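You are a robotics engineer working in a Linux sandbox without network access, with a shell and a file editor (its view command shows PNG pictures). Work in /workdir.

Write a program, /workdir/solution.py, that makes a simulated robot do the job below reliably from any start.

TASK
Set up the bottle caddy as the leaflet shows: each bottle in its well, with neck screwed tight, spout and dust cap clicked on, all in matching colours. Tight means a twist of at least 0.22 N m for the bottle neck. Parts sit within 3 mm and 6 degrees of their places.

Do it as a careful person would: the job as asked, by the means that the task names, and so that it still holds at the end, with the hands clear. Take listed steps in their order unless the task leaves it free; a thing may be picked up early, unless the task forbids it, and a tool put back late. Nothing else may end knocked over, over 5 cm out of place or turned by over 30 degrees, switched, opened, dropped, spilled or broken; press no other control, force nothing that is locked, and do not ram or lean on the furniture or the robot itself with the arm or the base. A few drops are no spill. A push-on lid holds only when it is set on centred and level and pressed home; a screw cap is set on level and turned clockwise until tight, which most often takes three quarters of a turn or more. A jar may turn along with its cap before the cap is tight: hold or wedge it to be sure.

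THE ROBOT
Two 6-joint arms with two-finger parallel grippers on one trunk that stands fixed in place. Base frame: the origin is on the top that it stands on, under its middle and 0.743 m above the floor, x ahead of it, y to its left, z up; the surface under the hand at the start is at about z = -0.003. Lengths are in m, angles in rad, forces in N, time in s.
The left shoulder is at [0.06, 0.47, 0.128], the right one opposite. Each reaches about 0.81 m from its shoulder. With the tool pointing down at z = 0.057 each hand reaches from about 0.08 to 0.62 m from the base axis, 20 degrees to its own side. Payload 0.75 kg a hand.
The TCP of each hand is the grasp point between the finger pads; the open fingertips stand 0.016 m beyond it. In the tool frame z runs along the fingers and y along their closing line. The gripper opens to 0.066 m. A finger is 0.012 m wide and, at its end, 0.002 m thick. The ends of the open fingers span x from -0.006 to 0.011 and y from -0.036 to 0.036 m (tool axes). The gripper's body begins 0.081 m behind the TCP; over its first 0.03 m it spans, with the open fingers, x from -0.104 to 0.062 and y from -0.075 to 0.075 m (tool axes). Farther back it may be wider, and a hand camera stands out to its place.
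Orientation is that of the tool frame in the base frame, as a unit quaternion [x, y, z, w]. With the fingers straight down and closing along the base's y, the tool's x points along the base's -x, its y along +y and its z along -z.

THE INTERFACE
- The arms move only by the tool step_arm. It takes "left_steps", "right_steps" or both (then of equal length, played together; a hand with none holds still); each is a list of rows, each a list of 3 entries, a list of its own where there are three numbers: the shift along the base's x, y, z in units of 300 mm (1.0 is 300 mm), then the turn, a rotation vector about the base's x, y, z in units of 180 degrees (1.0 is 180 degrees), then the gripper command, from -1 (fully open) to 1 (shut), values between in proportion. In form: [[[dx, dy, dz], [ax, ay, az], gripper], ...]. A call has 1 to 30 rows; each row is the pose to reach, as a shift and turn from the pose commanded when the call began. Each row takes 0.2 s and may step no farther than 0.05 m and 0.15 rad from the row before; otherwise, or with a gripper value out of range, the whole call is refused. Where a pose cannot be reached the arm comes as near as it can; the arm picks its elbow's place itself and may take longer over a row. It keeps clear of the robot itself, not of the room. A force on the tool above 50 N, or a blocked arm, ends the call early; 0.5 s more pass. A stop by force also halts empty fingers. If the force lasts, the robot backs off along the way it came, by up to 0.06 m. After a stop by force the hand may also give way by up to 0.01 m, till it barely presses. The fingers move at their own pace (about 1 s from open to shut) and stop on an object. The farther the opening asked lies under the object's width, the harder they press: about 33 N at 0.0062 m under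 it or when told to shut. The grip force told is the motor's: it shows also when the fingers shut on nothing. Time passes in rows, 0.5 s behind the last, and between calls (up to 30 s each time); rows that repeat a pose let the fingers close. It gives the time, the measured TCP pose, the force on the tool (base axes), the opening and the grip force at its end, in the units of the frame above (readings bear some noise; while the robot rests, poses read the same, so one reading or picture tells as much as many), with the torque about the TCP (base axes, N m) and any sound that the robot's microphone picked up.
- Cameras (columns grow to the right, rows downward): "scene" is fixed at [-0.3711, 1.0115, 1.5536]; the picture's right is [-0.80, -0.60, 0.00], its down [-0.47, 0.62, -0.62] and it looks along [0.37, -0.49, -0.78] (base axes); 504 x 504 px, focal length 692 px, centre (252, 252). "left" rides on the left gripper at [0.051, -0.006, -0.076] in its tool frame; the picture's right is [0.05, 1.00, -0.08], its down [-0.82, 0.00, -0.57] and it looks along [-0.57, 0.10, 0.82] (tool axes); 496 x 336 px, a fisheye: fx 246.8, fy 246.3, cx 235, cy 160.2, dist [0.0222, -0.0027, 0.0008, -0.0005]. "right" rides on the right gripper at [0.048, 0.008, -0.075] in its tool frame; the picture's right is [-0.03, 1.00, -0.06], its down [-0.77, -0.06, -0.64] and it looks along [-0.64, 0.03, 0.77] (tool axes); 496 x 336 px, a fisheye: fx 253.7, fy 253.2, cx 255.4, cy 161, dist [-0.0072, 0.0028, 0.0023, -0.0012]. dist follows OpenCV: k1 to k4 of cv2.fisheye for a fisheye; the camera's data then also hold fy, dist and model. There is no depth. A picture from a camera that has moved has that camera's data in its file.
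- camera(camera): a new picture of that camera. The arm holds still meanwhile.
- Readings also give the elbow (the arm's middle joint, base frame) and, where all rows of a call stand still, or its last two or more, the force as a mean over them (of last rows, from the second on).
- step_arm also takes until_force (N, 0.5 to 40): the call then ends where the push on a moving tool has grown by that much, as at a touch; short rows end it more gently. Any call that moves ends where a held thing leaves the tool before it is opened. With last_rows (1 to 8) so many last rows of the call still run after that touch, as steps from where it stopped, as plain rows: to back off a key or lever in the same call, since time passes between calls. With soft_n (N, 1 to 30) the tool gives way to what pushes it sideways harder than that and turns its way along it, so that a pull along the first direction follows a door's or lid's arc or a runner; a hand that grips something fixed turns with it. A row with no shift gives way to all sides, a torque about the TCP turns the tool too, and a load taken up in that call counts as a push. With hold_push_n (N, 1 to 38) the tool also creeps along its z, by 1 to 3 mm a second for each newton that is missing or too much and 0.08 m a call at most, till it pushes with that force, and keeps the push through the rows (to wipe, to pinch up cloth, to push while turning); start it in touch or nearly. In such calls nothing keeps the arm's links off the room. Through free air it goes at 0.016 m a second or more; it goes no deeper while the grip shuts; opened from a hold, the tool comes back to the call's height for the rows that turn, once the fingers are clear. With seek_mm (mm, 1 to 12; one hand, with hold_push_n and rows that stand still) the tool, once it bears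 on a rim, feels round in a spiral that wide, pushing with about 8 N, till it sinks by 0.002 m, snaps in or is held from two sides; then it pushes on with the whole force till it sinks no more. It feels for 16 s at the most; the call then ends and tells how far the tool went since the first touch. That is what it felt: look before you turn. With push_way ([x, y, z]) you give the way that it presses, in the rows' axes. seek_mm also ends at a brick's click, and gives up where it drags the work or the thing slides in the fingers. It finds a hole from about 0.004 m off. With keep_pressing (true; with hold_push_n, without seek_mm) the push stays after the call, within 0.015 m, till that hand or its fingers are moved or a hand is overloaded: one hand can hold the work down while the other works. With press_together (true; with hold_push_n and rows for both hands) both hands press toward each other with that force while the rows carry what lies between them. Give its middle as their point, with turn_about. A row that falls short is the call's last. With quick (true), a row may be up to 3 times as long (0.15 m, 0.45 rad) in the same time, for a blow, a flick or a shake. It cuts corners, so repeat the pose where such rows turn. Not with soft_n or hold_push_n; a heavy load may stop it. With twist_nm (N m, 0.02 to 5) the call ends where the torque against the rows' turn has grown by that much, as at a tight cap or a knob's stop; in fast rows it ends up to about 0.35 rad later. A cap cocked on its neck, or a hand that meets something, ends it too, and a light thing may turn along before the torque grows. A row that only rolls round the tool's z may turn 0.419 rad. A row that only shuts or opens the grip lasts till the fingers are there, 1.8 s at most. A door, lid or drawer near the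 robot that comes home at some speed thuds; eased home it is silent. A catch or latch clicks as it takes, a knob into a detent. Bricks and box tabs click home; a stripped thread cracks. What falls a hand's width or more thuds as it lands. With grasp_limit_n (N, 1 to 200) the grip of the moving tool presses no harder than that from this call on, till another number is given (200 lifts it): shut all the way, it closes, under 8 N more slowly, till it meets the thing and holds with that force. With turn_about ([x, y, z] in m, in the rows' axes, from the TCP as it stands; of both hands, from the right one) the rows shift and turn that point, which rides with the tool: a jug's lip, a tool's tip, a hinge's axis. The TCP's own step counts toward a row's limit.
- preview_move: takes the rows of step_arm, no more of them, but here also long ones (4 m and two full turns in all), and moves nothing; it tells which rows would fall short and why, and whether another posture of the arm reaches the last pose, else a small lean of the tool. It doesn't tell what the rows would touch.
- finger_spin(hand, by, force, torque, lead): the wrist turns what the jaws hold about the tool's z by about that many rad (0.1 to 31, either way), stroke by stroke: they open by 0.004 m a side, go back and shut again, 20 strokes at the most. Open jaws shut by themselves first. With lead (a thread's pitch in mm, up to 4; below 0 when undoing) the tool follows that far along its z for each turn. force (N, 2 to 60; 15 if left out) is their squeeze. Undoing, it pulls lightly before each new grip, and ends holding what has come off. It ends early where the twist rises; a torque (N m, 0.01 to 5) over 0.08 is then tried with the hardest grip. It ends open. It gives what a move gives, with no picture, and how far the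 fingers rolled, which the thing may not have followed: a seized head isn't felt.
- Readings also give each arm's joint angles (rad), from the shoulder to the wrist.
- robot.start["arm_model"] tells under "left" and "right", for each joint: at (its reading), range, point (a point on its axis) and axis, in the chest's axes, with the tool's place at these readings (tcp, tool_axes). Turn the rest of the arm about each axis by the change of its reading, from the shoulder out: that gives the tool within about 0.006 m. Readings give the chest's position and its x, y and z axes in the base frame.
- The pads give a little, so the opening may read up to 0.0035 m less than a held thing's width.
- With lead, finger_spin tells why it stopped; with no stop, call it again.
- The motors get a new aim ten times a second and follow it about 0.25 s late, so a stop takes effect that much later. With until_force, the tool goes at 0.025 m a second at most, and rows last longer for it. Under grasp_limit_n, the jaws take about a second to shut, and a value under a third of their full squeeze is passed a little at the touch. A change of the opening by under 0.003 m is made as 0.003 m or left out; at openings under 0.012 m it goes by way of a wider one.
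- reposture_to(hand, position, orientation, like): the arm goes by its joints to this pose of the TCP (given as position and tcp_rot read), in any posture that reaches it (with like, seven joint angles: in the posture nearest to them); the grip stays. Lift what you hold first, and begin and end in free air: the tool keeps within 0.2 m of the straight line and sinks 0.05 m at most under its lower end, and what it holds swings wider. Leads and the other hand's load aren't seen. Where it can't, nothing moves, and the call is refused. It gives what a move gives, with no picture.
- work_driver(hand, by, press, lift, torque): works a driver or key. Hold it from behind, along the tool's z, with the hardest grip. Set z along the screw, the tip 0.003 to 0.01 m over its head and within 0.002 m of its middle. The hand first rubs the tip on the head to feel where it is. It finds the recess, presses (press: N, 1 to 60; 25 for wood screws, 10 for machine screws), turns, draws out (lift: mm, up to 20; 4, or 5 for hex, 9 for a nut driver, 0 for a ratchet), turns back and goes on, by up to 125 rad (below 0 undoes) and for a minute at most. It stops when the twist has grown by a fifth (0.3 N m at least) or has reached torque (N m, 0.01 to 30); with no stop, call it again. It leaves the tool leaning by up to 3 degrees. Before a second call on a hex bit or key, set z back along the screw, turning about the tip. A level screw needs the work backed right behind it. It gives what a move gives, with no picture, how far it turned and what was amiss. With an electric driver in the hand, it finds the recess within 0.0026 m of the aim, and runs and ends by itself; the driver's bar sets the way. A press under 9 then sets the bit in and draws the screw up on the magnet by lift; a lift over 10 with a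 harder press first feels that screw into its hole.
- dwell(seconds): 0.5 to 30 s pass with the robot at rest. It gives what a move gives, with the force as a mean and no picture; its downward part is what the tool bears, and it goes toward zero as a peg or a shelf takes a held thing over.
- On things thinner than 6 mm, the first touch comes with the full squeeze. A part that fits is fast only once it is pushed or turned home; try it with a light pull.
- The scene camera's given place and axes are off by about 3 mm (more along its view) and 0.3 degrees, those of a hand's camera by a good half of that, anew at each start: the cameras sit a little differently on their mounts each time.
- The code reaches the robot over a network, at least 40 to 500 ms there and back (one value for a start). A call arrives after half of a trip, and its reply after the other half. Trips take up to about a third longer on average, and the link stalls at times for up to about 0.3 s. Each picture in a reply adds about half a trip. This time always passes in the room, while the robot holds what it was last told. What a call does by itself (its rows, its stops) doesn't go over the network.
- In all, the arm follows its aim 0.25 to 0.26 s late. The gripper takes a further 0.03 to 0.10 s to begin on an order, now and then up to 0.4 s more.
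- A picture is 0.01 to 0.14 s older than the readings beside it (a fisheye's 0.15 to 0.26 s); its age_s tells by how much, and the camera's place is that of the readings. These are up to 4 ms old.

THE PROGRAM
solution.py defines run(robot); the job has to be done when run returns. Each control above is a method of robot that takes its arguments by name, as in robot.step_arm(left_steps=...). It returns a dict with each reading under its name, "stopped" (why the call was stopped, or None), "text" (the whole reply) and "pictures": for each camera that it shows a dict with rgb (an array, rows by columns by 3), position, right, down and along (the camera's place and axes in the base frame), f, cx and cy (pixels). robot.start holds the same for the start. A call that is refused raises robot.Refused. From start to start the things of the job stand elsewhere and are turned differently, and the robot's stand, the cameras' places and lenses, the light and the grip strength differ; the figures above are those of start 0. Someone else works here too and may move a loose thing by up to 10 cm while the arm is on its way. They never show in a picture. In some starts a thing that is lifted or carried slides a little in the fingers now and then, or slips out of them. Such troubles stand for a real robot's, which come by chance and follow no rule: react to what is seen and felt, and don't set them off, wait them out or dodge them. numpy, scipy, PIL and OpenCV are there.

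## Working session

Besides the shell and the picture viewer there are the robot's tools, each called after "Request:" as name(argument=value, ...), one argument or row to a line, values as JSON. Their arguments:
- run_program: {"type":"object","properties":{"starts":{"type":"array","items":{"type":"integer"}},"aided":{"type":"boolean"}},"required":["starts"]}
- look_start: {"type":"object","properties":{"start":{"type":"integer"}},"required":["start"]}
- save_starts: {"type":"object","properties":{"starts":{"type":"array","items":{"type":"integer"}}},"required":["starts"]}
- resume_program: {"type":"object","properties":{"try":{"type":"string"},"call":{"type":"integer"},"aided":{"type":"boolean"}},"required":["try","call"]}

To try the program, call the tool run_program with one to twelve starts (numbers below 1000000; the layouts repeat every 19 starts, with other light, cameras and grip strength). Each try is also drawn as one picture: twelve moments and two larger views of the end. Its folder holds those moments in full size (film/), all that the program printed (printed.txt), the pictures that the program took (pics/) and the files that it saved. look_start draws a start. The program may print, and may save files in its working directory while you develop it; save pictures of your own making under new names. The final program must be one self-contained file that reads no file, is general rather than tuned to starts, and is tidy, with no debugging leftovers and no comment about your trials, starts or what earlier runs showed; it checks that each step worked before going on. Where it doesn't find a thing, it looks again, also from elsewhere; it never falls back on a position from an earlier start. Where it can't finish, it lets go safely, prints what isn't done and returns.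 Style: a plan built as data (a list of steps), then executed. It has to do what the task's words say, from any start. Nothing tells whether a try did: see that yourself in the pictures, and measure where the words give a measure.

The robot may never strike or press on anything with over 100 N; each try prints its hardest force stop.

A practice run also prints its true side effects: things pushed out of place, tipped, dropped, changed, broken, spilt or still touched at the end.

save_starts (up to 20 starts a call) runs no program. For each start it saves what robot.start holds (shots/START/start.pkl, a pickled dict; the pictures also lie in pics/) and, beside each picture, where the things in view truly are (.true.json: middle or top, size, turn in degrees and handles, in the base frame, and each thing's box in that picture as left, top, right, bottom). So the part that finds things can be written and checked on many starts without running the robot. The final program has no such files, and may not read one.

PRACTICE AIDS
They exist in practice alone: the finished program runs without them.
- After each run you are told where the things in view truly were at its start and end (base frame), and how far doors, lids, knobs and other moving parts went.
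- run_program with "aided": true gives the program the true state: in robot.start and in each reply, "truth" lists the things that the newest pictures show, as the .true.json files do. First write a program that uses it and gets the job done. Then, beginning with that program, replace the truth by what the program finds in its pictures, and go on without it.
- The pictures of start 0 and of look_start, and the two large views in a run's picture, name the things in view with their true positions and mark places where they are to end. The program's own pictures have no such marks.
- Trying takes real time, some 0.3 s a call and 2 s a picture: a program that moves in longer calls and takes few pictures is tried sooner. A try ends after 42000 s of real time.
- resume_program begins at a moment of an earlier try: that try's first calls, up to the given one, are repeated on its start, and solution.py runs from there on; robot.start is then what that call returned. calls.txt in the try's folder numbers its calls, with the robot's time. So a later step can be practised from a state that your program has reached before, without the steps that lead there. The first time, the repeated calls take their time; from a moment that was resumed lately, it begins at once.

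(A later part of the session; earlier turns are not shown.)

View /workdir/v/a.png

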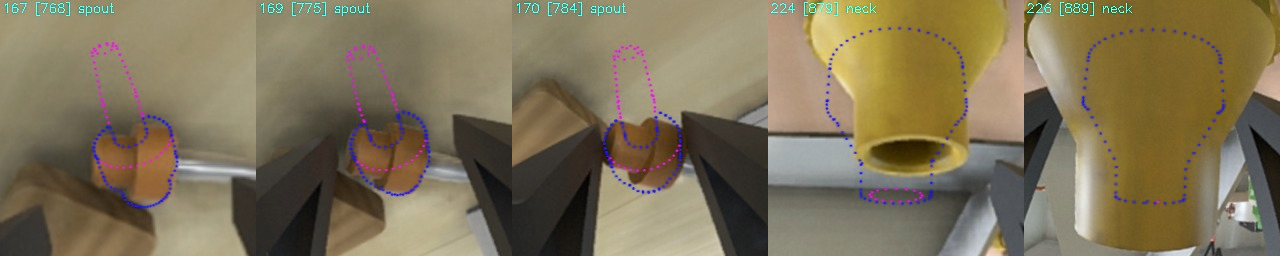

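```bash
cd /workdir && wc -l src/*.py && cat src/00_head.py src/10_geom.py src/15_shapes.py src/20_arm.py
```

```text
   30 src/00_head.py
   82 src/10_geom.py
  192 src/15_shapes.py
  271 src/20_arm.py
   92 src/30_view.py
   94 src/40_calib.py
   92 src/45_sight.py
  100 src/55_parts.py
  266 src/57_room.py
  111 src/60_hands.py
  155 src/65_grips.py
  133 src/70_handling.py
  141 src/80_job.py
   49 src/90_plan.py
 1808 total
"""Sets up the bottle caddy: bottles, necks, spouts, dust caps and the jigger, in the leaflet's order.

The hand cameras first survey the table. Those pictures calibrate the arms and give a model of the
furniture and the parts. Each step of PLAN is then planned in that model, guided by close-up
pictures, and checked before the next one begins.
"""
import itertools
from collections import Counter, namedtuple
from contextlib import suppress
from functools import cached_property

import cv2
import numpy as np
from scipy.optimize import linear_sum_assignment
from scipy.sparse import coo_matrix
from scipy.sparse.csgraph import connected_components, dijkstra
from scipy.spatial import ConvexHull
from scipy.spatial.transform import Rotation

MM, DEG = 1e-3, np.pi / 180
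X, Y, Z = np.eye(3)
COLOURS = ("green", "orange", "red", "yellow")


class Setback(Exception):
    """A step did not work out; it may be tried again."""


class Surprise(Setback):
    """Something lies otherwise than the step was planned for, and it is known how."""
# ---------------------------------------------------------------- geometry
# A pose is a 4 x 4 matrix; most functions also take stacks of them.

def length(v):
    return np.linalg.norm(v, axis=-1)


def unit(v):
    v = np.asarray(v, float)
    return v / (length(v)[..., None] + 1e-12)


def dot(a, b):
    return np.sum(a * b, axis=-1)


def heading(angle):
    return np.stack([np.cos(angle), np.sin(angle), np.zeros(np.shape(angle))], -1)


def pose(rotation, position):
    shape = np.broadcast_shapes(np.shape(rotation)[:-2], np.shape(position)[:-1])
    out = np.zeros(shape + (4, 4))
    out[..., :3, :3], out[..., :3, 3], out[..., 3, 3] = rotation, position, 1
    return out


def shift(vector):
    return pose(np.eye(3), np.asarray(vector, float))


def turn(axis, angle=1.0):
    vector = np.asarray(axis, float) * np.asarray(angle, float)[..., None]
    matrix = Rotation.from_rotvec(vector.reshape(-1, 3)).as_matrix()
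    return pose(matrix.reshape(vector.shape + (3,)), np.zeros(3))


def frame(z, y, position):
    """The pose whose z axis is z and whose y axis is as near to y as can be."""
    z, y = np.broadcast_arrays(unit(z), y)
    x = unit(np.cross(y, z))
    return pose(np.stack([x, np.cross(z, x), z], -1), position)


def inverse(a):
    back = np.swapaxes(a[..., :3, :3], -1, -2)
    return pose(back, -(back @ a[..., :3, 3:])[..., 0])


def carry(a, points):
    """Points given in the frame a, in the frame that a is given in."""
    return points @ np.swapaxes(a[..., :3, :3], -1, -2) + (a[..., None, :3, 3] if np.ndim(points) > 1 else a[..., :3, 3])


def nudged(a, step):
    """The pose a, shifted and turned along its own axes by a 6-vector."""
    return a @ shift(step[..., :3]) @ turn(step[..., 3:])


def gap(a, b):
    """Shift and rotation vector, in base axes, that lead from pose b to pose a."""
    spin = a[..., :3, :3] @ np.swapaxes(b[..., :3, :3], -1, -2)
    return a[..., :3, 3] - b[..., :3, 3], Rotation.from_matrix(spin).as_rotvec()


def between(a, b, count):
    """Poses along the straight way from a to b, both included."""
    move, spin = gap(b, a)
    share = np.linspace(0, 1, count)
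    return pose(turn(spin, share)[:, :3, :3] @ a[:3, :3], a[:3, 3] + share[:, None] * move)


def solve(residuals, start, spread, scales, noise):
    """Robust Gauss-Newton. Each unknown has a prior of 0 +- spread; residuals gives one row a measurement."""
    x = np.array(start, float)
    for scale in scales:
        miss = residuals(x)
        weight = 1 / (1 + dot(miss, miss) / scale ** 2)[:, None] / noise
        slope = np.stack([((residuals(x + d) - miss) * weight).ravel() / 1e-6 for d in np.eye(len(x)) * 1e-6], 1)
        normal = slope.T @ slope + np.diag(1 / np.square(spread))
        x -= np.linalg.solve(normal, slope.T @ (miss * weight).ravel() + x / np.square(spread))
    return x
# ---------------------------------------------------------------- shapes
# A shape is a set of convex pieces, in mm at the nominal size. A piece runs between two level sections;
# a section is a rounded rectangle: x, y, z of its middle, the straight half sides a, b and the radius r.

COMPASS = heading(np.arange(24) * 15 * DEG)
FINE_COMPASS, MID_COMPASS = heading((np.arange(73) + [[0], [0.5]]) * 5 * DEG)


def section(z, r=0, a=0, b=0, x=0, y=0):
    return [x, y, z, a, b, r]


def lathe(*profile, x=0):
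    """The pieces of a round thing, from pairs of height and radius."""
    return [[section(*low, x=x), section(*high, x=x)] for low, high in zip(profile, profile[1:]) if high[0] > low[0]]


def block(a, b, low, high, r=0, x=0, y=0):
    return [[section(z, r, a - r, b - r, x, y) for z in (low, high)]]


def breadth(sections, ways):
    """How far each section stands out along each level direction."""
    return sections[..., :2] @ ways[:, :2].T + sections[..., 3:5] @ np.abs(ways[:, :2]).T + sections[..., 5:]


def rim(sections, ways):
    """The point of each section that stands out farthest along its direction."""
    return sections[..., :3] + sections[..., 3:] * np.sign(ways) + sections[..., 5:] * ways


def spaced(corners, step):
    """Evenly spaced points along a line through the corners, each with the line's direction."""
    run = np.append(0, np.cumsum(length(np.diff(corners, axis=0))))
    count = max(1, round(run[-1] / step))
    marks = (np.arange(count)[:, None] + [0.5, 0.4, 0.6]) * run[-1] / count
    points = np.stack([np.interp(marks, run, column) for column in np.transpose(corners)], -1)
    return np.hstack([points[:, 0], unit(points[:, 2] - points[:, 1])])


def entry(planes, eye, rays, grown=0.0):
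    """How far each ray runs till it enters each convex piece; infinite where it misses."""
    height, rate = planes[..., :3] @ eye + planes[..., 3] - grown, planes[..., :3] @ rays.T + 1e-12
    reach = -height[..., None] / rate
    near, far = np.where(rate < 0, reach, 0).max(1), np.where(rate > 0, reach, np.inf).min(1)
    return np.where(near < far, near, np.inf)


class Shape:
    """Coloured and plain pieces, and the creases that show besides their outlines."""

    def __init__(self, coloured=(), plain=(), creases=(), step=3.0):
        self.pieces, self.step = np.array([*coloured, *plain], float) * MM, step * MM
        self.folds = np.reshape(creases, (-1, 6)) * MM
        self.coloured = np.arange(len(self.pieces)) < len(coloured)
        low, high = self.pieces[:, 0], self.pieces[:, 1]
        flare = (breadth(high, COMPASS) - breadth(low, COMPASS)) / (high - low)[:, 2:3]
        walls = np.dstack([COMPASS - flare[..., None] * Z, flare * low[:, 2:3] - breadth(low, COMPASS)])
        ends = [[[0, 0, -1, bottom], [0, 0, 1, -top]] for bottom, top in self.pieces[:, :, 2]]
        self.planes = np.hstack([walls / length(walls[..., :3])[..., None], ends])
        sections = np.unique(self.pieces.reshape(-1, 6), axis=0)
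        rings = [spaced(rim(ring, MID_COMPASS), self.step) for ring in [*sections, *self.folds]]
        self.rings, self.creases = np.vstack(rings), sum(len(ring) for ring in rings[len(sections):])
        self.slant = 1 / np.hypot(1, np.abs(flare).max(1))
        self.points = np.vstack([rim(ring, MID_COMPASS[4::9]) for ring in sections])
        self.height, self.radius = sections[:, 2].max(), breadth(sections, COMPASS).max()

    def distance(self, points):
        low, high, z = self.pieces[:, 0], self.pieces[:, 1], points[:, 2:]
        level = low + (high - low) * np.clip((z - low[:, 2]) / (high - low)[:, 2], 0, 1)[..., None]
        out = np.abs(points[:, None, :2] - level[..., :2]) - level[..., 3:5]
        aside = (length(out.clip(0)) + out.max(-1).clip(None, 0) - level[..., 5]) * self.slant
        over = np.maximum(low[:, 2] - z, z - high[:, 2])
        return (np.hypot(aside.clip(0), over.clip(0)) + np.maximum(aside, over).clip(None, 0)).min(1)

    def edges(self, eye):
        """Points and directions on all lines that may be edges as seen from the eye; the creases come last."""
        low, high = self.pieces[:, 0], self.pieces[:, 1]
        level = low + (high - low) * (eye[2] - low[:, 2:3]) / (high - low)[:, 2:3]
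        piece, k = np.nonzero(np.diff(breadth(level, FINE_COMPASS) > FINE_COMPASS @ eye))
        return np.vstack([spaced(ends, self.step) for ends in rim(self.pieces[piece], MID_COMPASS[k, None])] + [self.rings])


WELLS, RING, WELL_FLOOR, WELL_RIM = -150 + 78 * np.arange(4), 155.6, 18.2, 42.3  # along the caddy, and heights
BEHIND_LABEL = 1  # the labels on their fronts make the wells lie this far behind the middle of their outlines
PEGS = (-79.5, -26.5, 26.5, 79.5)
LABELS = [piece for side in (-23.85, 23.85)
          for piece in block(0.1, 21.15, 9, 79.7, x=side) + block(21.15, 0.1, 9, 79.7, y=side)]
SHAPES = {
    "bottle": Shape(LABELS, block(23.85, 23.85, 0, 86.8) + [[section(86.8, 0, 23.85, 23.85), section(93, 0, 19.5, 19.5)]]
                    + lathe((93, 18.9), (106.4, 18.9)), [section(106.4, 17.65)], 4),
    "neck": Shape(lathe((0, 23.55), (16.4, 23.65), (16.4, 22.9), (35, 11.35), (46.1, 11.05)), [], [section(46.1, 8.2)]),
    "spout": Shape(lathe((0, 7.1), (1, 7.95), (11.6, 7.95), (11.6, 11.8), (22.2, 11.8), (24, 8)),
                   lathe((24, 4.95), (38, 4.8), (53.6, 3.15)), [section(22.2, 11.8), section(53.6, 2.3)], 2),
    "cap": Shape(lathe((0, 8.3), (30.5, 7.45), (33.8, 6.25)), [], [section(33.8, 6.25), section(0, 8.3), section(0, 5.7)], 2),
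    "jigger": Shape(lathe((0, 17.9), (34, 7.4), (86, 20.8)), [], [section(86, 20.4)]),
    "caddy": Shape([], block(195, 44.5, 2.2, 16.2, 9) + [[section(16.2, 9, 186, 35.5), section(WELL_FLOOR, 7.5, 186, 35.5)]]
                   + [block(33, 33, WELL_FLOOR, WELL_RIM, x=x)[0] for x in WELLS] + lathe((WELL_FLOOR, 22.6), (29, 22.6), x=RING),
                   [section(WELL_RIM, 0, 33, 33, x) for x in WELLS] + [section(29, r, x=RING) for r in (19.1, 22.6)], 6),
    **{kind: Shape([], block(104, 24.6, 0, 13.5, 6) + [lathe((13.5, r), (top, r), x=x)[0] for x in PEGS],
                   [section(top, 0.7 * r, x=x) for x in PEGS] + [section(13.5, 6, 98, 18.6)], 7)
       for kind, r, top in (("peg rack", 2.6, 28), ("socket rack", 12.3, 21))},
}

# In mm: how high each part's foot ends over the caddy's floor, how deep it then sits in or on what takes it, and how
# much higher it rests till it is fastened. Then how often one grip can set it on without its working loose.
Seat = namedtuple("Seat", "height depth loose tries")
SEATS = {"bottle": Seat(0, 24.3, 0, 10), "neck": Seat(95, 11.4, 5, 4), "spout": Seat(129.2, 12, 1.4, 4),
         "cap": Seat(153, 29.8, 1.4, 1), "jigger": Seat(0, 11, 0, 10)}


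def stacked(*kinds):
    """These parts, fitted together, as one shape."""
    pieces = np.vstack([SHAPES[kind].pieces / MM + section(SEATS[kind].height) for kind in kinds])
    coloured = np.concatenate([SHAPES[kind].coloured for kind in kinds])
    return Shape(pieces[coloured], pieces[~coloured], SHAPES[kinds[-1]].folds / MM + section(SEATS[kinds[-1]].height))


def squashed(shape, share):
    """A round, coloured shape, pressed oval along y by this share of its width."""
    oval = np.diag([1, 1, 1, 1, 1, 1 - share]) + 0.85 * share * np.outer(np.eye(6)[5], np.eye(6)[3])
    return Shape(shape.pieces / MM @ oval, [], shape.folds / MM @ oval, 2)


BASES = {"neck": SHAPES["bottle"], "spout": stacked("bottle", "neck"), "cap": stacked("bottle", "neck", "spout")}


class Thing:
    """A shape at a pose. A part has its foot at the origin and its axis along z."""

    def __init__(self, kind, colour, place, size=1.0, shape=None):
        self.kind, self.colour, self.pose, self.size, self.shape = kind, colour, place, size, shape or SHAPES[kind]

    def __str__(self):
        return f"{self.colour} {self.kind}"

    def at(self, place):
        return Thing(self.kind, self.colour, place, self.size, self.shape)

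    def local(self, points):
        return carry(inverse(self.pose), points) / self.size

    def world(self, points):
        return carry(self.pose, points * self.size)

    @property
    def height(self):
        return self.shape.height * self.size

    @property
    def axis(self):
        return self.pose[:3, 2]

    @property
    def centre(self):
        return self.pose[:3, 3] + self.axis * self.height / 2

    @property
    def reach(self):
        return np.hypot(self.shape.radius * self.size, self.height / 2)

    @property
    def bottom(self):
        return self.world(self.shape.rings[:, :3])[:, 2].min()

    def spheres(self):
        """Spheres (x, y, z, radius) that roughly fill a part."""
        radius = min(self.shape.radius, self.shape.height / 2)
        heights = np.linspace(0.7 * radius, self.shape.height - radius, 4)
        return np.column_stack([self.world(np.outer(heights, Z)), np.full(4, radius * self.size)])

    def entry(self, eye, rays, grown=0.0):
        return entry(self.shape.planes, self.local(eye), rays @ self.pose[:3, :3], grown) * self.size


def clearances(points, radii, things, far=0.04):
    """The least gap between each set of spheres and each thing; big spheres keep a margin of their own."""
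    count, radii = points.shape[-2], np.broadcast_to(1.15 * radii, points.shape[:-1]).ravel()
    flat, gaps = points.reshape(-1, 3), np.full((len(things), len(radii) // count), far)
    least, most = np.ascontiguousarray([flat.T - radii - far, flat.T + radii + far])
    for thing, own in zip(things, gaps):
        corners = thing.world(thing.shape.points)
        near = np.flatnonzero(least[2] < corners[:, 2].max())
        for k in (1, 0):
            near = near[(least[k, near] < corners[:, k].max()) & (most[k, near] > corners[:, k].min())]
        if len(near):
            np.minimum.at(own, near // count, thing.shape.distance(thing.local(flat[near])) * thing.size - radii[near])
    return gaps.T.reshape(points.shape[:-2] + (len(things),))


def clearance(points, radii, things, far=0.04):
    return clearances(points, radii, things, far).min(-1)
# ---------------------------------------------------------------- arms

UPPER_ARM, FOREARM, HAND = np.array([0.05955, 0.0, 0.3]), 0.3, 0.19974
FULL_OPENING = 0.066
JOINT_PLAY = np.array([2.7, 10.8, 6.0, 2.0, 2.4, 3.3]) * 1e-3  # how far friction lets a joint trail its aim
JOINT_DROOP = np.array([0.0, 2.6, 2.1, 17.0, 13.0, 0.0]) * 1e-3  # rad for each N m of the arm's own weight
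JOINT_LOW = np.array([-2.6, -1.7, 0.38, -2.95, 0.2, -2.98])
JOINT_HIGH = np.array([2.6, 1.19, 3.0, 2.95, 2.16, 2.98])

# The arm's bulk as spheres (x, y, z, radius), in the frames of its links; a finger's from its inner face.
UPPER_BULK = np.array([[0, 0, 170, 35], [0, 0, 230, 35], [10, 0, 290, 45], [60, 0, 300, 52]]) * MM
FORE_BULK = np.array([[0, 0, z, 40] for z in (60, 110, 160, 210, 255)]) * MM
HAND_BULK = np.array([[x, y, -93, 18] for x in (-10, 10) for y in (-60, -30, 0, 30, 60)] + [
    [-14, 0, -115, 36], [-92, 0, -115, 34], [-58, 0, -125, 28], [52, 0, -86, 23], [35, 0, -112, 22],
    [0, 0, -150, 38], [0, 0, -195, 42]]) * MM
FINGER_BULK = np.array([[x, 1 + 0.23 * up, 16 - up, 1.2 + 0.21 * up] for up in (1.5, 5, 10, 17, 27, 40, 57, 76)
                        for x in (-1 - 0.22 * up, 8 + 0.13 * up)] + [[x, 37, -63, 15] for x in (-10, 14)]) * MM


def hand_bulk(opening):
    finger = FINGER_BULK + [0, opening / 2, 0, 0]
    return np.vstack([HAND_BULK, finger, finger * [1, -1, 1, 1]])


class Link:
    """The connection to the robot, with its newest readings."""

    def __init__(self, robot):
        self.robot, self.reading = robot, robot.start
        self.workpiece, self.clicked = None, set()  # the part that is worked on, and those that were heard to snap home

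    def __call__(self, control, **arguments):
        try:
            reply = getattr(self.robot, control)(**arguments)
        except self.robot.Refused as refusal:
            raise Setback(f"{control} was refused: {refusal}") from refusal
        if "left_position" in reply:
            self.reading = reply
        if "snap" in reply["text"] and self.workpiece and self.workpiece.kind in ("spout", "cap"):
            self.clicked.add(self.workpiece)
        return reply

    @property
    def snapped(self):
        return self.workpiece in self.clicked


class Arm:
    """One arm. Joint angles and poses are the true ones: the readings plus the calibrated offsets."""

    def __init__(self, link, side):
        self.link, self.side, self.sign = link, side, 1 if side == "left" else -1
        self.shoulder = np.add(link.reading["chest position"], link.reading["arm_model"][side]["point"][1]).round(3)
        self.offset, self.footing = np.zeros(6), np.zeros(3)  # errors of the joint readings and the shoulder's place
        self.opening, self.shunned = FULL_OPENING, []  # shunned are the tool poses at which something went wrong
        self.load = self.hold = self.match = None  # the part in the hand, its pose in the tool frame and that pose's score
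        self.told_mount = inverse(self.read_pose()) @ camera_pose(link.reading["pictures"][side])
        self.mount, self.balance = self.told_mount, np.ones(3, np.float32)
        self.meant = self.aim = self.joints  # where the arm is to be, and what the motors were told for that
        self.lead, self.trim = np.zeros((2, 6))  # what the aim holds against friction, and against errors seen

    def start_anew(self):
        """Commands the arm to stay where it is, so that the motors' aim is known exactly from here on."""
        self.meant, self.lead, self.trim = self.joints, np.zeros(6), np.zeros(6)
        self.aim = self.aim_for(self.meant)
        told = shift(-self.footing) @ self.tool(self.aim)
        with suppress(Setback):
            self.link("reposture_to", hand=self.side, position=told[:3, 3].tolist(), like=self.read("joint angles").tolist(),
                      orientation=Rotation.from_matrix(told[:3, :3]).as_quat().tolist())

    def read(self, name):
        return np.array(self.link.reading[f"{self.side}_{name}"])

    def read_pose(self):
        return pose(Rotation.from_quat(self.read("tcp_rot")).as_matrix(), self.read("position"))

    def read_joints(self):
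        told = np.delete(self.read("joint angles"), 2) * [-self.sign, 1, 1, -self.sign, 1, -self.sign]
        solved = self.joints_for(shift(self.footing) @ self.read_pose())
        return (told + solved) / 2 if np.abs(told - solved).max() < 0.02 else told

    @property
    def joints(self):
        return self.read_joints() + self.offset

    @property
    def pose(self):
        return self.tool(self.joints)

    @property
    def width(self):
        return float(self.read("gripper_width"))

    @property
    def twist(self):
        """The torque against a clockwise turn of the tool, in N m."""
        return -self.read("moment") @ self.read_pose()[:3, 2]

    def links(self, q):
        """Poses of the upper arm, forearm, wrist and tool."""
        upper = shift(self.shoulder + self.footing) @ turn(Z, q[..., 0]) @ turn(Y, q[..., 1])
        fore = upper @ shift(UPPER_ARM) @ turn(Y, q[..., 2])
        wrist = fore @ shift(Z * FOREARM) @ turn(Z, q[..., 3]) @ turn(Y, q[..., 4])
        return upper, fore, wrist, wrist @ turn(Z, q[..., 5]) @ shift(Z * HAND)

    def tool(self, q):
        return self.links(q)[3]

    def bulk(self, q, opening, *loads):
        """Middles and radii of the spheres that fill the arm, the hand and what it holds."""
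        upper, fore, _, tool = self.links(q)
        parts = [(upper, UPPER_BULK), (fore, FORE_BULK), (tool, np.vstack([hand_bulk(opening), *loads]))]
        return (np.concatenate([carry(link, spheres[:, :3]) for link, spheres in parts], -2),
                np.concatenate([spheres[:, 3] for _, spheres in parts]))

    def joints_for(self, tool):
        """Elbow-up joint angles; out of reach the elbow is straight, which lies beyond its limit."""
        wrist = tool[..., :3, 3] - HAND * tool[..., :3, 2] - self.shoulder - self.footing
        span, upper = length(wrist), length(UPPER_ARM)
        waist = np.arctan2(wrist[..., 1], wrist[..., 0])
        slope = np.arctan2(length(wrist[..., :2]), wrist[..., 2])
        rise = np.arccos(np.clip((upper ** 2 + span ** 2 - FOREARM ** 2) / (2 * upper * span), -1, 1))
        fore = slope + np.arccos(np.clip((FOREARM ** 2 + span ** 2 - upper ** 2) / (2 * FOREARM * span), -1, 1))
        lean = slope - rise - np.arctan2(UPPER_ARM[0], UPPER_ARM[2])
        m = turn(Y, -fore) @ turn(Z, -waist) @ tool
        return np.stack([waist, lean, fore - lean, np.arctan2(m[..., 1, 2], m[..., 0, 2]),
                         np.arccos(np.clip(m[..., 2, 2], -1, 1)), np.arctan2(m[..., 2, 1], -m[..., 2, 0])], -1)

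    def within_reach(self, tool):
        """The pose, drawn toward the shoulder as far as the arm's length demands."""
        wrist = tool[..., :3, 3] - HAND * tool[..., :3, 2] - self.shoulder - self.footing
        return shift(unit(wrist) * (0.6005 - length(wrist)).clip(None, 0)[..., None]) @ tool

    def leeway(self, q):
        """How far, in rad, the joints are from their limits, the wrist from the waist and the hand from the forearm."""
        out = FOREARM * np.sin(q[..., 1] + q[..., 2]) + UPPER_ARM[2] * np.sin(q[..., 1]) + UPPER_ARM[0] * np.cos(q[..., 1])
        fold = np.arccos(-0.73 * np.sin(q[..., 4]) * np.cos(q[..., 5]) - 0.68 * np.cos(q[..., 4]))
        return np.min([(q - JOINT_LOW).min(-1), (JOINT_HIGH - q).min(-1), 4 * (out - 0.1), fold - 0.55], 0)

    def route(self, start, goal, room, margin=15 * MM):
        """A path of joint angles to the goal on which room(q) keeps the margin, or as much as its ends have."""
        ends, rng = np.array([start, goal]), np.random.default_rng(0)
        cramped, lever = room(ends) - 2 * MM, np.array([0.5, 0.5, 0.4, 0.2, 0.2, 0.1])

        def passable(a, b):
            way = np.linspace(a, b, 3 + int(length((b - a) * lever) / 0.02))
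            wanted = (cramped + 0.15 * (length((way[:, None] - ends) * lever) - 0.02).clip(0)).min(1)
            return (room(way) > np.minimum(margin, wanted)).all()

        if passable(*ends):
            return ends[1:]
        lifted = [self.joints_for(shift(Z * lift) @ self.tool(ends)) for lift in (0.04, 0.08, 0.13, 0.2)]
        random = np.linspace(*ends, 240) + rng.normal([0, -0.15, -0.1, 0, 0, 0], 0.25, (240, 6)) * rng.uniform(0.4, 2, (240, 1))
        nodes = np.vstack([*lifted, random])
        nodes = np.vstack([ends, nodes[(self.leeway(nodes) > 0) & (room(nodes) > 1.5 * margin)]])
        cost, checked = length((nodes[:, None] - nodes) * lever) + 0.05, set()
        for _ in range(900):
            before = dijkstra(cost, indices=1, return_predecessors=True)[1]
            way = [0]
            while way[-1] not in (1, -9999):
                way.append(before[way[-1]])
            if way[-1] != 1:
                break
            for a, b in set(zip(way, way[1:])) - checked:
                if not passable(nodes[a], nodes[b]):
                    cost[a, b] = cost[b, a] = 0
                    cost[[a, b]] *= 1.01
                    break
                checked.add((a, b))
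            else:
                return nodes[way[1:]]
        raise Setback(f"the {self.side} arm has no free way")

    def jacobian(self, q, tip):
        """How a point of the tool frame shifts and turns with each joint."""
        return np.hstack(gap(self.tool(q + np.eye(6) * 1e-6) @ shift(tip), self.tool(q) @ shift(tip))).T / 1e-6

    def aim_for(self, q):
        """The aim that holds the arm's weight at these joint angles."""
        upper, fore, _, tool = self.links(q[..., None, :] + np.eye(7, 6) * 1e-6)
        energy = 7.8 * upper[..., 2, :] @ [0.02, 0, 0.2, 1] + 7.4 * fore[..., 2, :] @ [0, 0, 0.17, 1]
        energy += 7.8 * tool[..., 2, :] @ [0, 0, -0.13, 1]
        return q - self.offset + self.trim + JOINT_DROOP * (energy[..., :6] - energy[..., 6:]) / 1e-6

    def send(self, aims, **options):
        """Runs the motors through these aims, one row each."""
        for first in range(0, len(aims), 25):
            batch = np.array(aims[first:first + 25])
            moves, spins = gap(self.tool(batch), self.tool(self.aim))
            grip = float(np.clip(1 - 2 * self.opening / FULL_OPENING, -1, 1))
            rows = [[(m / 0.3).tolist(), (s / np.pi).tolist(), grip] for m, s in zip(moves, spins)]
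            reply = self.link("step_arm", **{f"{self.side}_steps": rows}, **options)
            self.aim = batch[-1]
            if reply["stopped"] or "out of reach" in reply["text"]:
                self.start_anew()
                raise Setback(f"the {self.side} arm did not get there: {reply['stopped'] or 'out of reach'}")

    def glide(self, path, pace=1.0, free=True, **options):
        """Follows a path of joint angles, easing in and out, with each aim ahead by the joint's play."""
        path = np.vstack([self.meant, path])
        path = np.vstack([np.linspace(a, b, 2 + int(np.abs(b - a).max() / 0.05))[:-1]
                          for a, b in zip(path, path[1:])] + [path[-1]])
        tools = self.tool(path)
        moves, spins = gap(tools[1:], tools[:-1])
        rows = np.max([length(moves) / 0.036, length(spins) / 0.115, np.abs(np.diff(path, axis=0)).max(1) / 0.18], 0)
        way = np.append(0, np.cumsum(rows + 1e-9))
        for count in itertools.count(2):
            k = np.arange(count)
            speed = np.minimum(pace, np.minimum(0.35 * (k + 1), 0.04 * 2.2 ** np.minimum(k[::-1], 9)))
            if speed.sum() >= way[-1]:
                break
        marks = np.append(0, np.cumsum(speed)) / speed.sum() * way[-1]
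        stops = np.stack([np.interp(marks, way, column) for column in path.T], 1)
        aims = self.aim_for(stops[1:])
        for aim, step in zip(aims, np.diff(stops, axis=0)):
            self.lead = np.clip(self.lead + 4 * step, -JOINT_PLAY, JOINT_PLAY)
            aim += self.lead
        self.meant = path[-1]
        self.send([*aims, aims[-1]], **options)
        if free:
            self.trim += 0.4 * (self.meant - self.joints)
        note("        glide", count, (gap(self.pose, tools[-1])[0] / MM).round(1), ((self.joints - path[-1]) * 1e3).round(1))

    def line(self, goal, pace=0.5, free=True):
        """Takes the tool straight to a pose; free tells that it will touch nothing."""
        path = self.joints_for(between(self.tool(self.meant), self.within_reach(goal), 9))
        if self.leeway(path[1:]).min() < min(-0.1, self.leeway(path[0])) or np.abs(np.diff(path, axis=0)).max() > 0.5:
            raise Setback(f"the {self.side} arm cannot go straight to a pose")
        self.glide(path[1:], pace, free)

    def settle(self, goal, tip=np.zeros(3)):
        """Goes to a nearby pose, then works off what is left at the tip with the joints that have least play."""
        goal, ease, weight = self.within_reach(goal), np.array([0.4, 0.2, 0.4, 1, 1, 0]), np.array([1, 1, 0.45])
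        self.line(goal, 0.3)
        for _ in range(3):
            miss = (carry(goal, tip) - carry(self.pose, tip)).clip(-2.5 * MM, 2.5 * MM) * weight
            if length(miss) < 0.9 * MM:
                break
            rates = self.jacobian(self.joints, tip)[:3] * ease * weight[:, None]
            step = 0.8 * ease * (rates.T @ np.linalg.solve(rates @ rates.T + 1e-3 * np.eye(3), miss))
            self.trim += step
            self.send([self.aim + step])
        note("        settle", _, ((carry(goal, tip) - carry(self.pose, tip)) / MM).round(1))

    def lower(self, goal):
        """Lowers the tool in short steps to a pose, or till something bears it."""
        asked, above = (self.tool(self.meant) - goal)[2, 3], (self.pose - goal)[2, 3]
        while above > MM and not self.link.snapped:
            asked -= np.clip(above, 2 * MM, 4 * MM)
            self.line(shift(Z * asked) @ goal, 0.15, free=False)
            above = (self.pose - goal)[2, 3]
            note("      lower", asked / MM, ((self.pose - goal)[:3, 3] / MM).round(1), self.read("force"))
            if above - asked > (2.5 * MM if self.read("force")[2] > 7.5 else 8 * MM):
                break

    def push_till_snap(self):
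        """Bears down harder and harder, keeping the tool over the same spot, and then eases off."""
        start = self.tool(self.meant)
        for _ in range(25):
            sunk = (start - self.pose)[2, 3]
            if self.link.snapped or sunk > 14 * MM or length(self.read("force")) > 40:
                break
            self.send([self.aim + self.joints_for(shift(-Z * (sunk + 3.5 * MM)) @ start) - self.joints])
            note("      push", ((self.pose - start)[:3, 3] / MM).round(1), self.read("force"))
        self.send(np.linspace(self.aim, self.aim_for(self.joints), 4))
        self.meant, self.lead = self.joints, np.zeros(6)

    def grip(self, opening, **options):
        """Moves the fingers, with the joints at ease."""
        self.opening, lead, self.lead = opening, self.lead, np.zeros(6)
        self.send([self.aim - lead] * (6 if opening else 10), **options)
```

```bash
cd /workdir && cat src/30_view.py src/45_sight.py src/55_parts.py
```

```text
# ---------------------------------------------------------------- pictures

def wedge(*levels):
    """The planes round some rectangles, each given as z, least and most x, least and most y in mm."""
    corners = [[x, y, z] for z, *sides in levels for x in sides[:2] for y in sides[2:]]
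    return np.resize(np.unique(ConvexHull(np.multiply(corners, MM)).equations.round(6), axis=0), (12, 4))


FINGER = np.array([wedge((16, -2, 9, 0, 2), (-30, -20, 21, 3, 21), (-62, -32, 32, 5, 33)),
                   wedge((-46, -24, 27, 20, 52), (-85, -24, 27, 5, 52)),
                   wedge((-77, -45, 20, -40, 80), (-105, -120, 20, -40, 80))])


def camera_pose(picture):
    axes = np.column_stack([picture["right"], picture["down"], picture["along"]])
    return pose(Rotation.from_matrix(axes).as_matrix(), picture["position"])


class View:
    """A hand camera's picture, with the arm's state when it was taken."""

    def __init__(self, arm, picture):
        self.arm, self.rgb, self.width = arm, picture["rgb"], arm.width
        self.focal = np.array([picture["f"], picture["fy"]])
        self.centre = np.array([picture["cx"], picture["cy"]]) - 0.5
        self.lens = np.append(np.array(picture["dist"])[::-1], 1)
        self.reading = arm.joints_for(shift(arm.footing) @ camera_pose(picture) @ inverse(arm.told_mount))
        self.patches, self.load, self.hold = {}, arm.load, arm.hold
        self.place()

    def place(self):
        self.tool = self.arm.tool(self.reading + self.arm.offset)
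        self.pose = self.tool @ self.arm.mount

    @property
    def eye(self):
        return self.pose[:3, 3]

    def pixels(self, local):
        """Where points given in the camera's frame show."""
        radius = length(local[..., :2]) + 1e-12
        angle = np.arctan2(radius, local[..., 2])
        bent = angle * np.polyval(self.lens, np.minimum(angle, 1.3) ** 2)
        return local[..., :2] * (bent / radius)[..., None] * self.focal + self.centre

    def project(self, points):
        return self.pixels((points - self.eye) @ self.pose[:3, :3])

    def bearings(self, pixels):
        """Unit rays through pixels, in the camera's frame."""
        flat = (pixels - self.centre) / self.focal
        angle = bent = length(flat) + 1e-12
        for _ in range(4):
            angle = bent / np.polyval(self.lens, np.minimum(angle, 1.3) ** 2)
        return np.concatenate([flat * (np.sin(angle) / bent)[..., None], np.cos(angle)[..., None]], -1)

    def rays(self, pixels):
        return self.bearings(pixels) @ self.pose[:3, :3].T

    def in_field(self, pixels, margin=2):
        inside = ((pixels > margin) & (pixels < np.array(self.rgb.shape[1::-1]) - 1 - margin)).all(-1)
        return inside & (length((pixels - self.centre) / self.focal) < 1.04)

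    def to_fingers(self, rays, grown=0.5 * MM):
        """How far each ray runs till it meets the camera's own gripper."""
        eye, rays = self.arm.mount[:3, 3], rays @ self.tool[:3, :3]
        return np.min([entry(FINGER, eye * mirror - Y * self.width / 2, rays * mirror, grown).min(0)
                       for mirror in ([1, 1, 1], [1, -1, 1])], 0)

    def sees(self, points, things=(), grown=1.5 * MM):
        """Which points are in the picture, with neither the fingers nor these things in front of them."""
        rays, distance = unit(points - self.eye), length(points - self.eye)
        seen = self.in_field(self.project(points))
        seen[seen] = self.to_fingers(rays[seen]) > distance[seen]
        for thing in things:
            thing = thing.at(self.tool @ self.hold) if thing is self.load else thing
            near = seen & (length(np.cross(rays, thing.centre - self.eye)) < thing.reach)
            if near.any():
                seen[near] = thing.entry(self.eye, rays[near], grown).min(0) > distance[near]
        return seen

    def clear_mask(self):
        rows, columns = np.indices(self.rgb.shape[:2])[:, 2::4, 2::4]
        pixels = np.column_stack([columns.ravel(), rows.ravel()])
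        clear = self.in_field(pixels, 0) & np.isinf(self.to_fingers(self.rays(pixels), 2 * MM))
        return np.kron(clear.reshape(rows.shape), np.ones((4, 4), np.uint8))

    def colours(self, pixels):
        """The white-balanced colours at any pixels, whole or not."""
        flat = np.resize(pixels.astype(np.float32), (pixels.size // 2048 + 1, 1024, 2))
        found = cv2.remap(self.rgb, flat, None, cv2.INTER_LINEAR, borderMode=cv2.BORDER_REPLICATE)
        return found.reshape(-1, 3)[:pixels.size // 2].reshape(pixels.shape[:-1] + (3,)) * self.arm.balance
# ---------------------------------------------------------------- fitting shapes to pictures

# Hue and its leeway in degrees, and the saturations between which a colour begins to count.
TINTS = {"green": (108, 30, 0.15, 0.5), "orange": (27, 11, 0.35, 0.85), "red": (-5, 14, 0.25, 0.65),
         "yellow": (47, 11, 0.35, 0.85), "copper": (14, 16, 0.35, 0.75), "walnut": (18, 14, 0.1, 0.35),
         "beech": (26, 9, 0.2, 0.6), "white": (0, 999, 0.4, 0.05)}
Edges = namedtuple("Edges", "view points pixels normals coloured")


def likeness(rgb, colour):
    """From 0 to 1, how much these white-balanced pixels look like the colour."""
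    hue, leeway, pale, vivid = TINTS[colour]
    hsv = cv2.cvtColor(rgb.astype(np.float32).reshape(1, -1, 3), cv2.COLOR_RGB2HSV).reshape(rgb.shape)
    off = np.abs((hsv[..., 0] - hue + 180) % 360 - 180) / leeway
    return np.exp(-off ** 3) * ((hsv[..., 1] - pale) / (vivid - pale)).clip(0, 1) * ((hsv[..., 2] - 15) / 30).clip(0, 1)


def outline(thing, view, others):
    """The edges of the thing that the view should show. Normals point away from the coloured side."""
    shape, eye = thing.shape, thing.local(view.eye)
    lines = shape.edges(eye)
    crease = np.arange(len(lines))[::-1] < shape.creases
    seen = entry(shape.planes, eye, unit(lines[:, :3] - eye), -0.4 * MM).min(0) > length(lines[:, :3] - eye)
    points, ways, crease = lines[seen, :3], lines[seen, 3:], crease[seen]
    aside = unit(np.cross(points - eye, ways)) * MM

    def beside(offset):
        """0 for nothing, 1 for a plain and 2 for a coloured piece, so many mm to the side of each point."""
        hit = entry(shape.planes, eye, unit(points + offset * aside - eye))
        return np.isfinite(hit.min(0)) * (1 + shape.coloured[hit.argmin(0)])

    behind, ahead = beside(-0.45), beside(0.45)
    aside[ahead > behind] *= -1
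    coloured = (behind == 2) != (ahead == 2)
    keep = np.where(coloured, beside(-2.5 * length(eye) / view.focal[0] / MM) == 2, (behind != ahead) | crease)
    keep[keep] = view.sees(thing.world(points[keep]), others)
    for other in (other for other in others if other.colour == thing.colour and other.shape.coloured.any()):
        coloured &= np.isinf(other.entry(view.eye, unit(thing.world(points) - view.eye), MM)[other.shape.coloured]).all(0)
    pixels, along, out = [view.project(thing.world((points + step)[keep])) for step in (0, ways * 1e-4, aside)]
    normals = unit(along - pixels)[:, ::-1] * [1, -1]
    normals *= np.sign(dot(normals, out - pixels))[:, None]
    return Edges(view, points[keep], pixels, normals, coloured[keep])


def feel(edges, colour, reach):
    """How many pixels along each normal the picture's edge lies, and from 0 to 1 how distinct it is."""
    steps = np.arange(-int(2 * reach) - 4, int(2 * reach) + 5) / 2
    line = edges.pixels[:, None] + steps[:, None] * edges.normals[:, None]
    along = edges.normals[:, None, ::-1] * [0.7, -0.7]
    strip = edges.view.colours(np.array([line - along, line + along])).mean(0)
    change = length(strip[:, 5:-1] + strip[:, 4:-2] - strip[:, 2:-4] - strip[:, 1:-5]) / (strip.mean((1, 2))[:, None] + 30)
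    like = likeness(strip, colour)
    strength = np.where(edges.coloured[:, None], 2.6 * np.sqrt(change * (like[:, :-6] - like[:, 6:]).clip(0)), 1.6 * change)
    peak = (change[:, 1:-1] >= change[:, :-2]) & (change[:, 1:-1] > change[:, 2:])
    strength = strength[:, 1:-1] * peak
    rows, best = np.arange(len(strip)), (strength * (1 - 0.6 * (steps[4:-4] / reach) ** 2)).argmax(1)
    before, at, after = [change[rows, best + k] for k in range(3)]
    fine = ((after - before) / (4 * at - 2 * before - 2 * after + 1e-9)).clip(-0.5, 0.5)
    return steps[4 + best] + fine / 2, strength[rows, best].clip(0, 1)


def fit(thing, views, others, spread, reaches=(8, 4, 2, 1), axes=np.eye(3)):
    """Moves the thing till its edges meet those in the pictures, looking so many mm far in each round.

    spread is how sure its pose is: mm along and degrees about the axes, then percent of its size.
    Returns the moved thing and the share of its outline that the pictures confirm.
    """
    pivot, x, score = pose(axes, thing.centre), np.zeros(7), 0.0
    spread, hung = np.multiply(spread, [MM] * 3 + [DEG] * 3 + [0.01]) + 1e-7, inverse(pivot) @ thing.pose

    def moved(x):
        return Thing(thing.kind, thing.colour, nudged(pivot, x[:6]) @ hung, thing.size * (1 + x[6]), thing.shape)

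    def misses(x):
        guess = moved(x)
        return np.concatenate([(dot(e.view.project(guess.world(e.points)) - e.pixels, e.normals) - offset)
                               for e, offset, _ in felt])[:, None]

    for reach in reaches:
        outlines = [e for e in (outline(moved(x), view, others) for view in views) if len(e.points) > 4]
        if not outlines:
            return thing, 0.0
        spans = [max(2.0, reach * MM * e.view.focal[0] / length(thing.centre - e.view.eye)) for e in outlines]
        felt = [(e, *feel(e, thing.colour, span)) for e, span in zip(outlines, spans)]
        strength = np.concatenate([s for _, _, s in felt])
        x = solve(misses, x, spread, np.mean(spans) * np.array([1.0, 0.45]), 0.6 * np.mean(spans) / (strength[:, None] + 1e-3))
    coloured = np.concatenate([e.coloured for e in outlines]) + 0.3
    return moved(x), (coloured * strength / (1 + (misses(x)[:, 0] / 1.1) ** 4)).sum() / (coloured.sum() + 8)


def best_of(matches):
    return max(matches, key=lambda match: match[1])
# ---------------------------------------------------------------- finding the parts

# How each kind of part can rest on a top: the angle of its axis from the vertical. The first is the usual one.
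RESTS = {"bottle": (0, 90), "jigger": (0, 88, 180), "neck": (0, 112, 90, 180), "spout": (90, 107, 71, 0), "cap": (91.5, 0, 180)}
PARTS = [(kind, colour) for kind in RESTS for colour in (["copper"] if kind == "jigger" else COLOURS)]
FOUND, PLAIN, SURE = 0.3, 0.38, 0.58  # the least scores of a thing that is there, that is in plain view, that is no other thing

# How sure a pose is, as fit takes it: of a thing just sighted, of a known one, and between the pads (in tool axes).
FLAT = [10, 10, 2, 0.5, 0.5, 30, 0]
STANDING, LYING, IN_CADDY = [5, 5, 3, 0.12, 0.12, 6, 0], [6, 6, 3, 2, 2, 15, 0], [4, 4, 2, 0.1, 0.1, 2, 0]
IN_HAND, SLID = [1.5, 0.4, 1.5, 0.6, 4, 0.6, 0], [6, 0.4, 6, 0.6, 12, 0.6, 0]


def nearest(views, point, others, count):
    """The views that show the point from nearest by."""
    return sorted((v for v in views if v.sees(point[None], others)[0]), key=lambda v: length(v.eye - point))[:count]


def resting(part, tilt, yaw, spot):
    """The part as it rests on a top, with its middle above the spot."""
    part = part.at(turn(Z, yaw) @ turn(Y, tilt * DEG))
    low = np.append(part.centre[:2], part.bottom)
    return part.at(shift(spot - low) @ part.pose)


def flipped(part):
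    return part.at(part.pose @ shift(Z * part.height) @ turn(Y, np.pi))


def patches(view, colour):
    """The ray to the middle and the solid angle of each patch of a colour in the picture."""
    if colour not in view.patches:
        like = likeness(cv2.GaussianBlur(view.rgb, (0, 0), 0.8) * view.arm.balance, colour) * view.clear_mask()
        found = []
        for level in (0.42, 0.56, 0.7):
            mask = cv2.morphologyEx((like > level).astype(np.uint8), cv2.MORPH_OPEN, np.ones((3, 3)))
            _, _, stats, middles = cv2.connectedComponentsWithStats(cv2.morphologyEx(mask, cv2.MORPH_CLOSE, np.ones((7, 7))))
            found.append(np.column_stack([middles, stats[:, 4] / view.focal.prod()])[1:])
        view.patches[colour] = np.vstack(found)
    return view.rays(view.patches[colour][:, :2]), view.patches[colour][:, 2]


def sightings(part, views, others, count):
    """Level shifts that take the resting part to where most pictures show a patch of its colour and size."""
    sections = part.shape.pieces[part.shape.coloured].reshape(-1, 6)
    radii, heights = breadth(sections, COMPASS[::6]).max(1) * part.size, sections[:, 2]
    middle, area = part.world(Z * np.average(heights, weights=radii)), 2 * radii.mean() * np.ptp(heights) * part.size
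    spots, sources = [], []
    for k, view in enumerate(views):
        rays, angles = patches(view, part.colour)
        distance = (middle[2] - view.eye[2]) / rays[:, 2].clip(None, -0.01)
        points, share = view.eye + rays * distance[:, None], angles * distance ** 2 / area
        good = (distance < 0.6) & (share > 0.15) & (share < 2.6) & view.sees(points, others, 0)
        spots += list((points + unit(rays * [1, 1, 0]) * 0.02 * (part.kind == "bottle"))[good])
        sources += [k] * good.sum()
    spots, sources, found = np.reshape(spots, (-1, 3)), np.array(sources), []
    while len(spots) and len(found) < count:
        near = np.exp(-(length(spots[:, None] - spots) / (0.4 * part.reach + 3 * MM)) ** 2)
        near = near[sum(near[sources == k].max(0) for k in set(sources)).argmax()]
        found.append(np.average(spots, 0, near) - middle)
        spots, sources = spots[near < 0.05], sources[near < 0.05]
    return found


def colour_share(part, views, others):
    """How much of the part's coloured surface shows its colour."""
    shares = [0.0]
    for edges in (outline(part, view, others) for view in views):
        inside = (edges.pixels - 3 * edges.normals)[edges.coloured]
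        shares += list(likeness(edges.view.colours(inside), part.colour) > 0.25) if len(inside) else []
    return np.mean(shares)


def open_end(cap, views, others):
    """Above 0 where the cap's foot is its open end: that end is the wider one, and it is not evenly shaded."""
    scores = [fit(guess, views, others, LYING, (3, 2, 1))[1] for guess in (cap, flipped(cap))]
    disc, vote = np.kron([[1.5], [3.1], [4.6]], COMPASS[::2]) * MM, 2 * (scores[0] - scores[1])
    for view, (height, sign) in itertools.product(views, [(0, 1), (cap.shape.height, -1)]):
        end = cap.world(Z * height)
        if sign * unit(end - view.eye) @ cap.axis > 0.4 and length(end - view.eye) < 0.17 and view.sees(end[None], others)[0]:
            dark, light = np.percentile(view.colours(view.project(cap.world(Z * height + disc))).max(1), [12, 88])
            vote += sign * (0.72 - dark / (light + 1e-6)) / len(views)
    return vote


def find_held(part, view, others, match):
    """The part between the pads, and its score. If that falls short of the last match, it may have slid or swung."""
    held, axes, pivot = part.at(part.pose), view.tool[:3, :3], view.tool @ shift(np.array([3, 0, 10]) * MM)
    if part.kind == "cap":
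        held.shape = squashed(part.shape, np.clip(1 - view.width / (CARRYING["cap"].width * MM * part.size), 0, 0.4))
    found, score = fit(held, [view], others, IN_HAND, (4, 2, 1, 0.6), axes)
    if score > max(0.85 * match, SURE):
        return found, score
    swung = pivot @ turn(Y, np.arange(-4, 5) * 6 * MM / part.reach) @ inverse(pivot) @ part.pose
    guesses = shift(np.outer([-0.2, 0, 0.2], Z * part.reach))[:, None] @ swung
    rough = [fit(held.at(guess), [view], others, SLID, (6, 3, 1), axes) for guess in guesses.reshape(-1, 4, 4)]
    fine = [fit(guess, [view], others, SLID, (3, 2, 1, 0.6), axes) for guess, _ in sorted(rough, key=lambda m: -m[1])[:4]]
    slid = best_of((thing, share * (thing.shape.distance(thing.local(pivot[None, :3, 3]))[0] < 0)) for thing, share in fine)
    note("    slid?", score, slid[1], match)
    return slid if slid[1] > max(score + 0.1, 0.7 * match) else (found, score)
```

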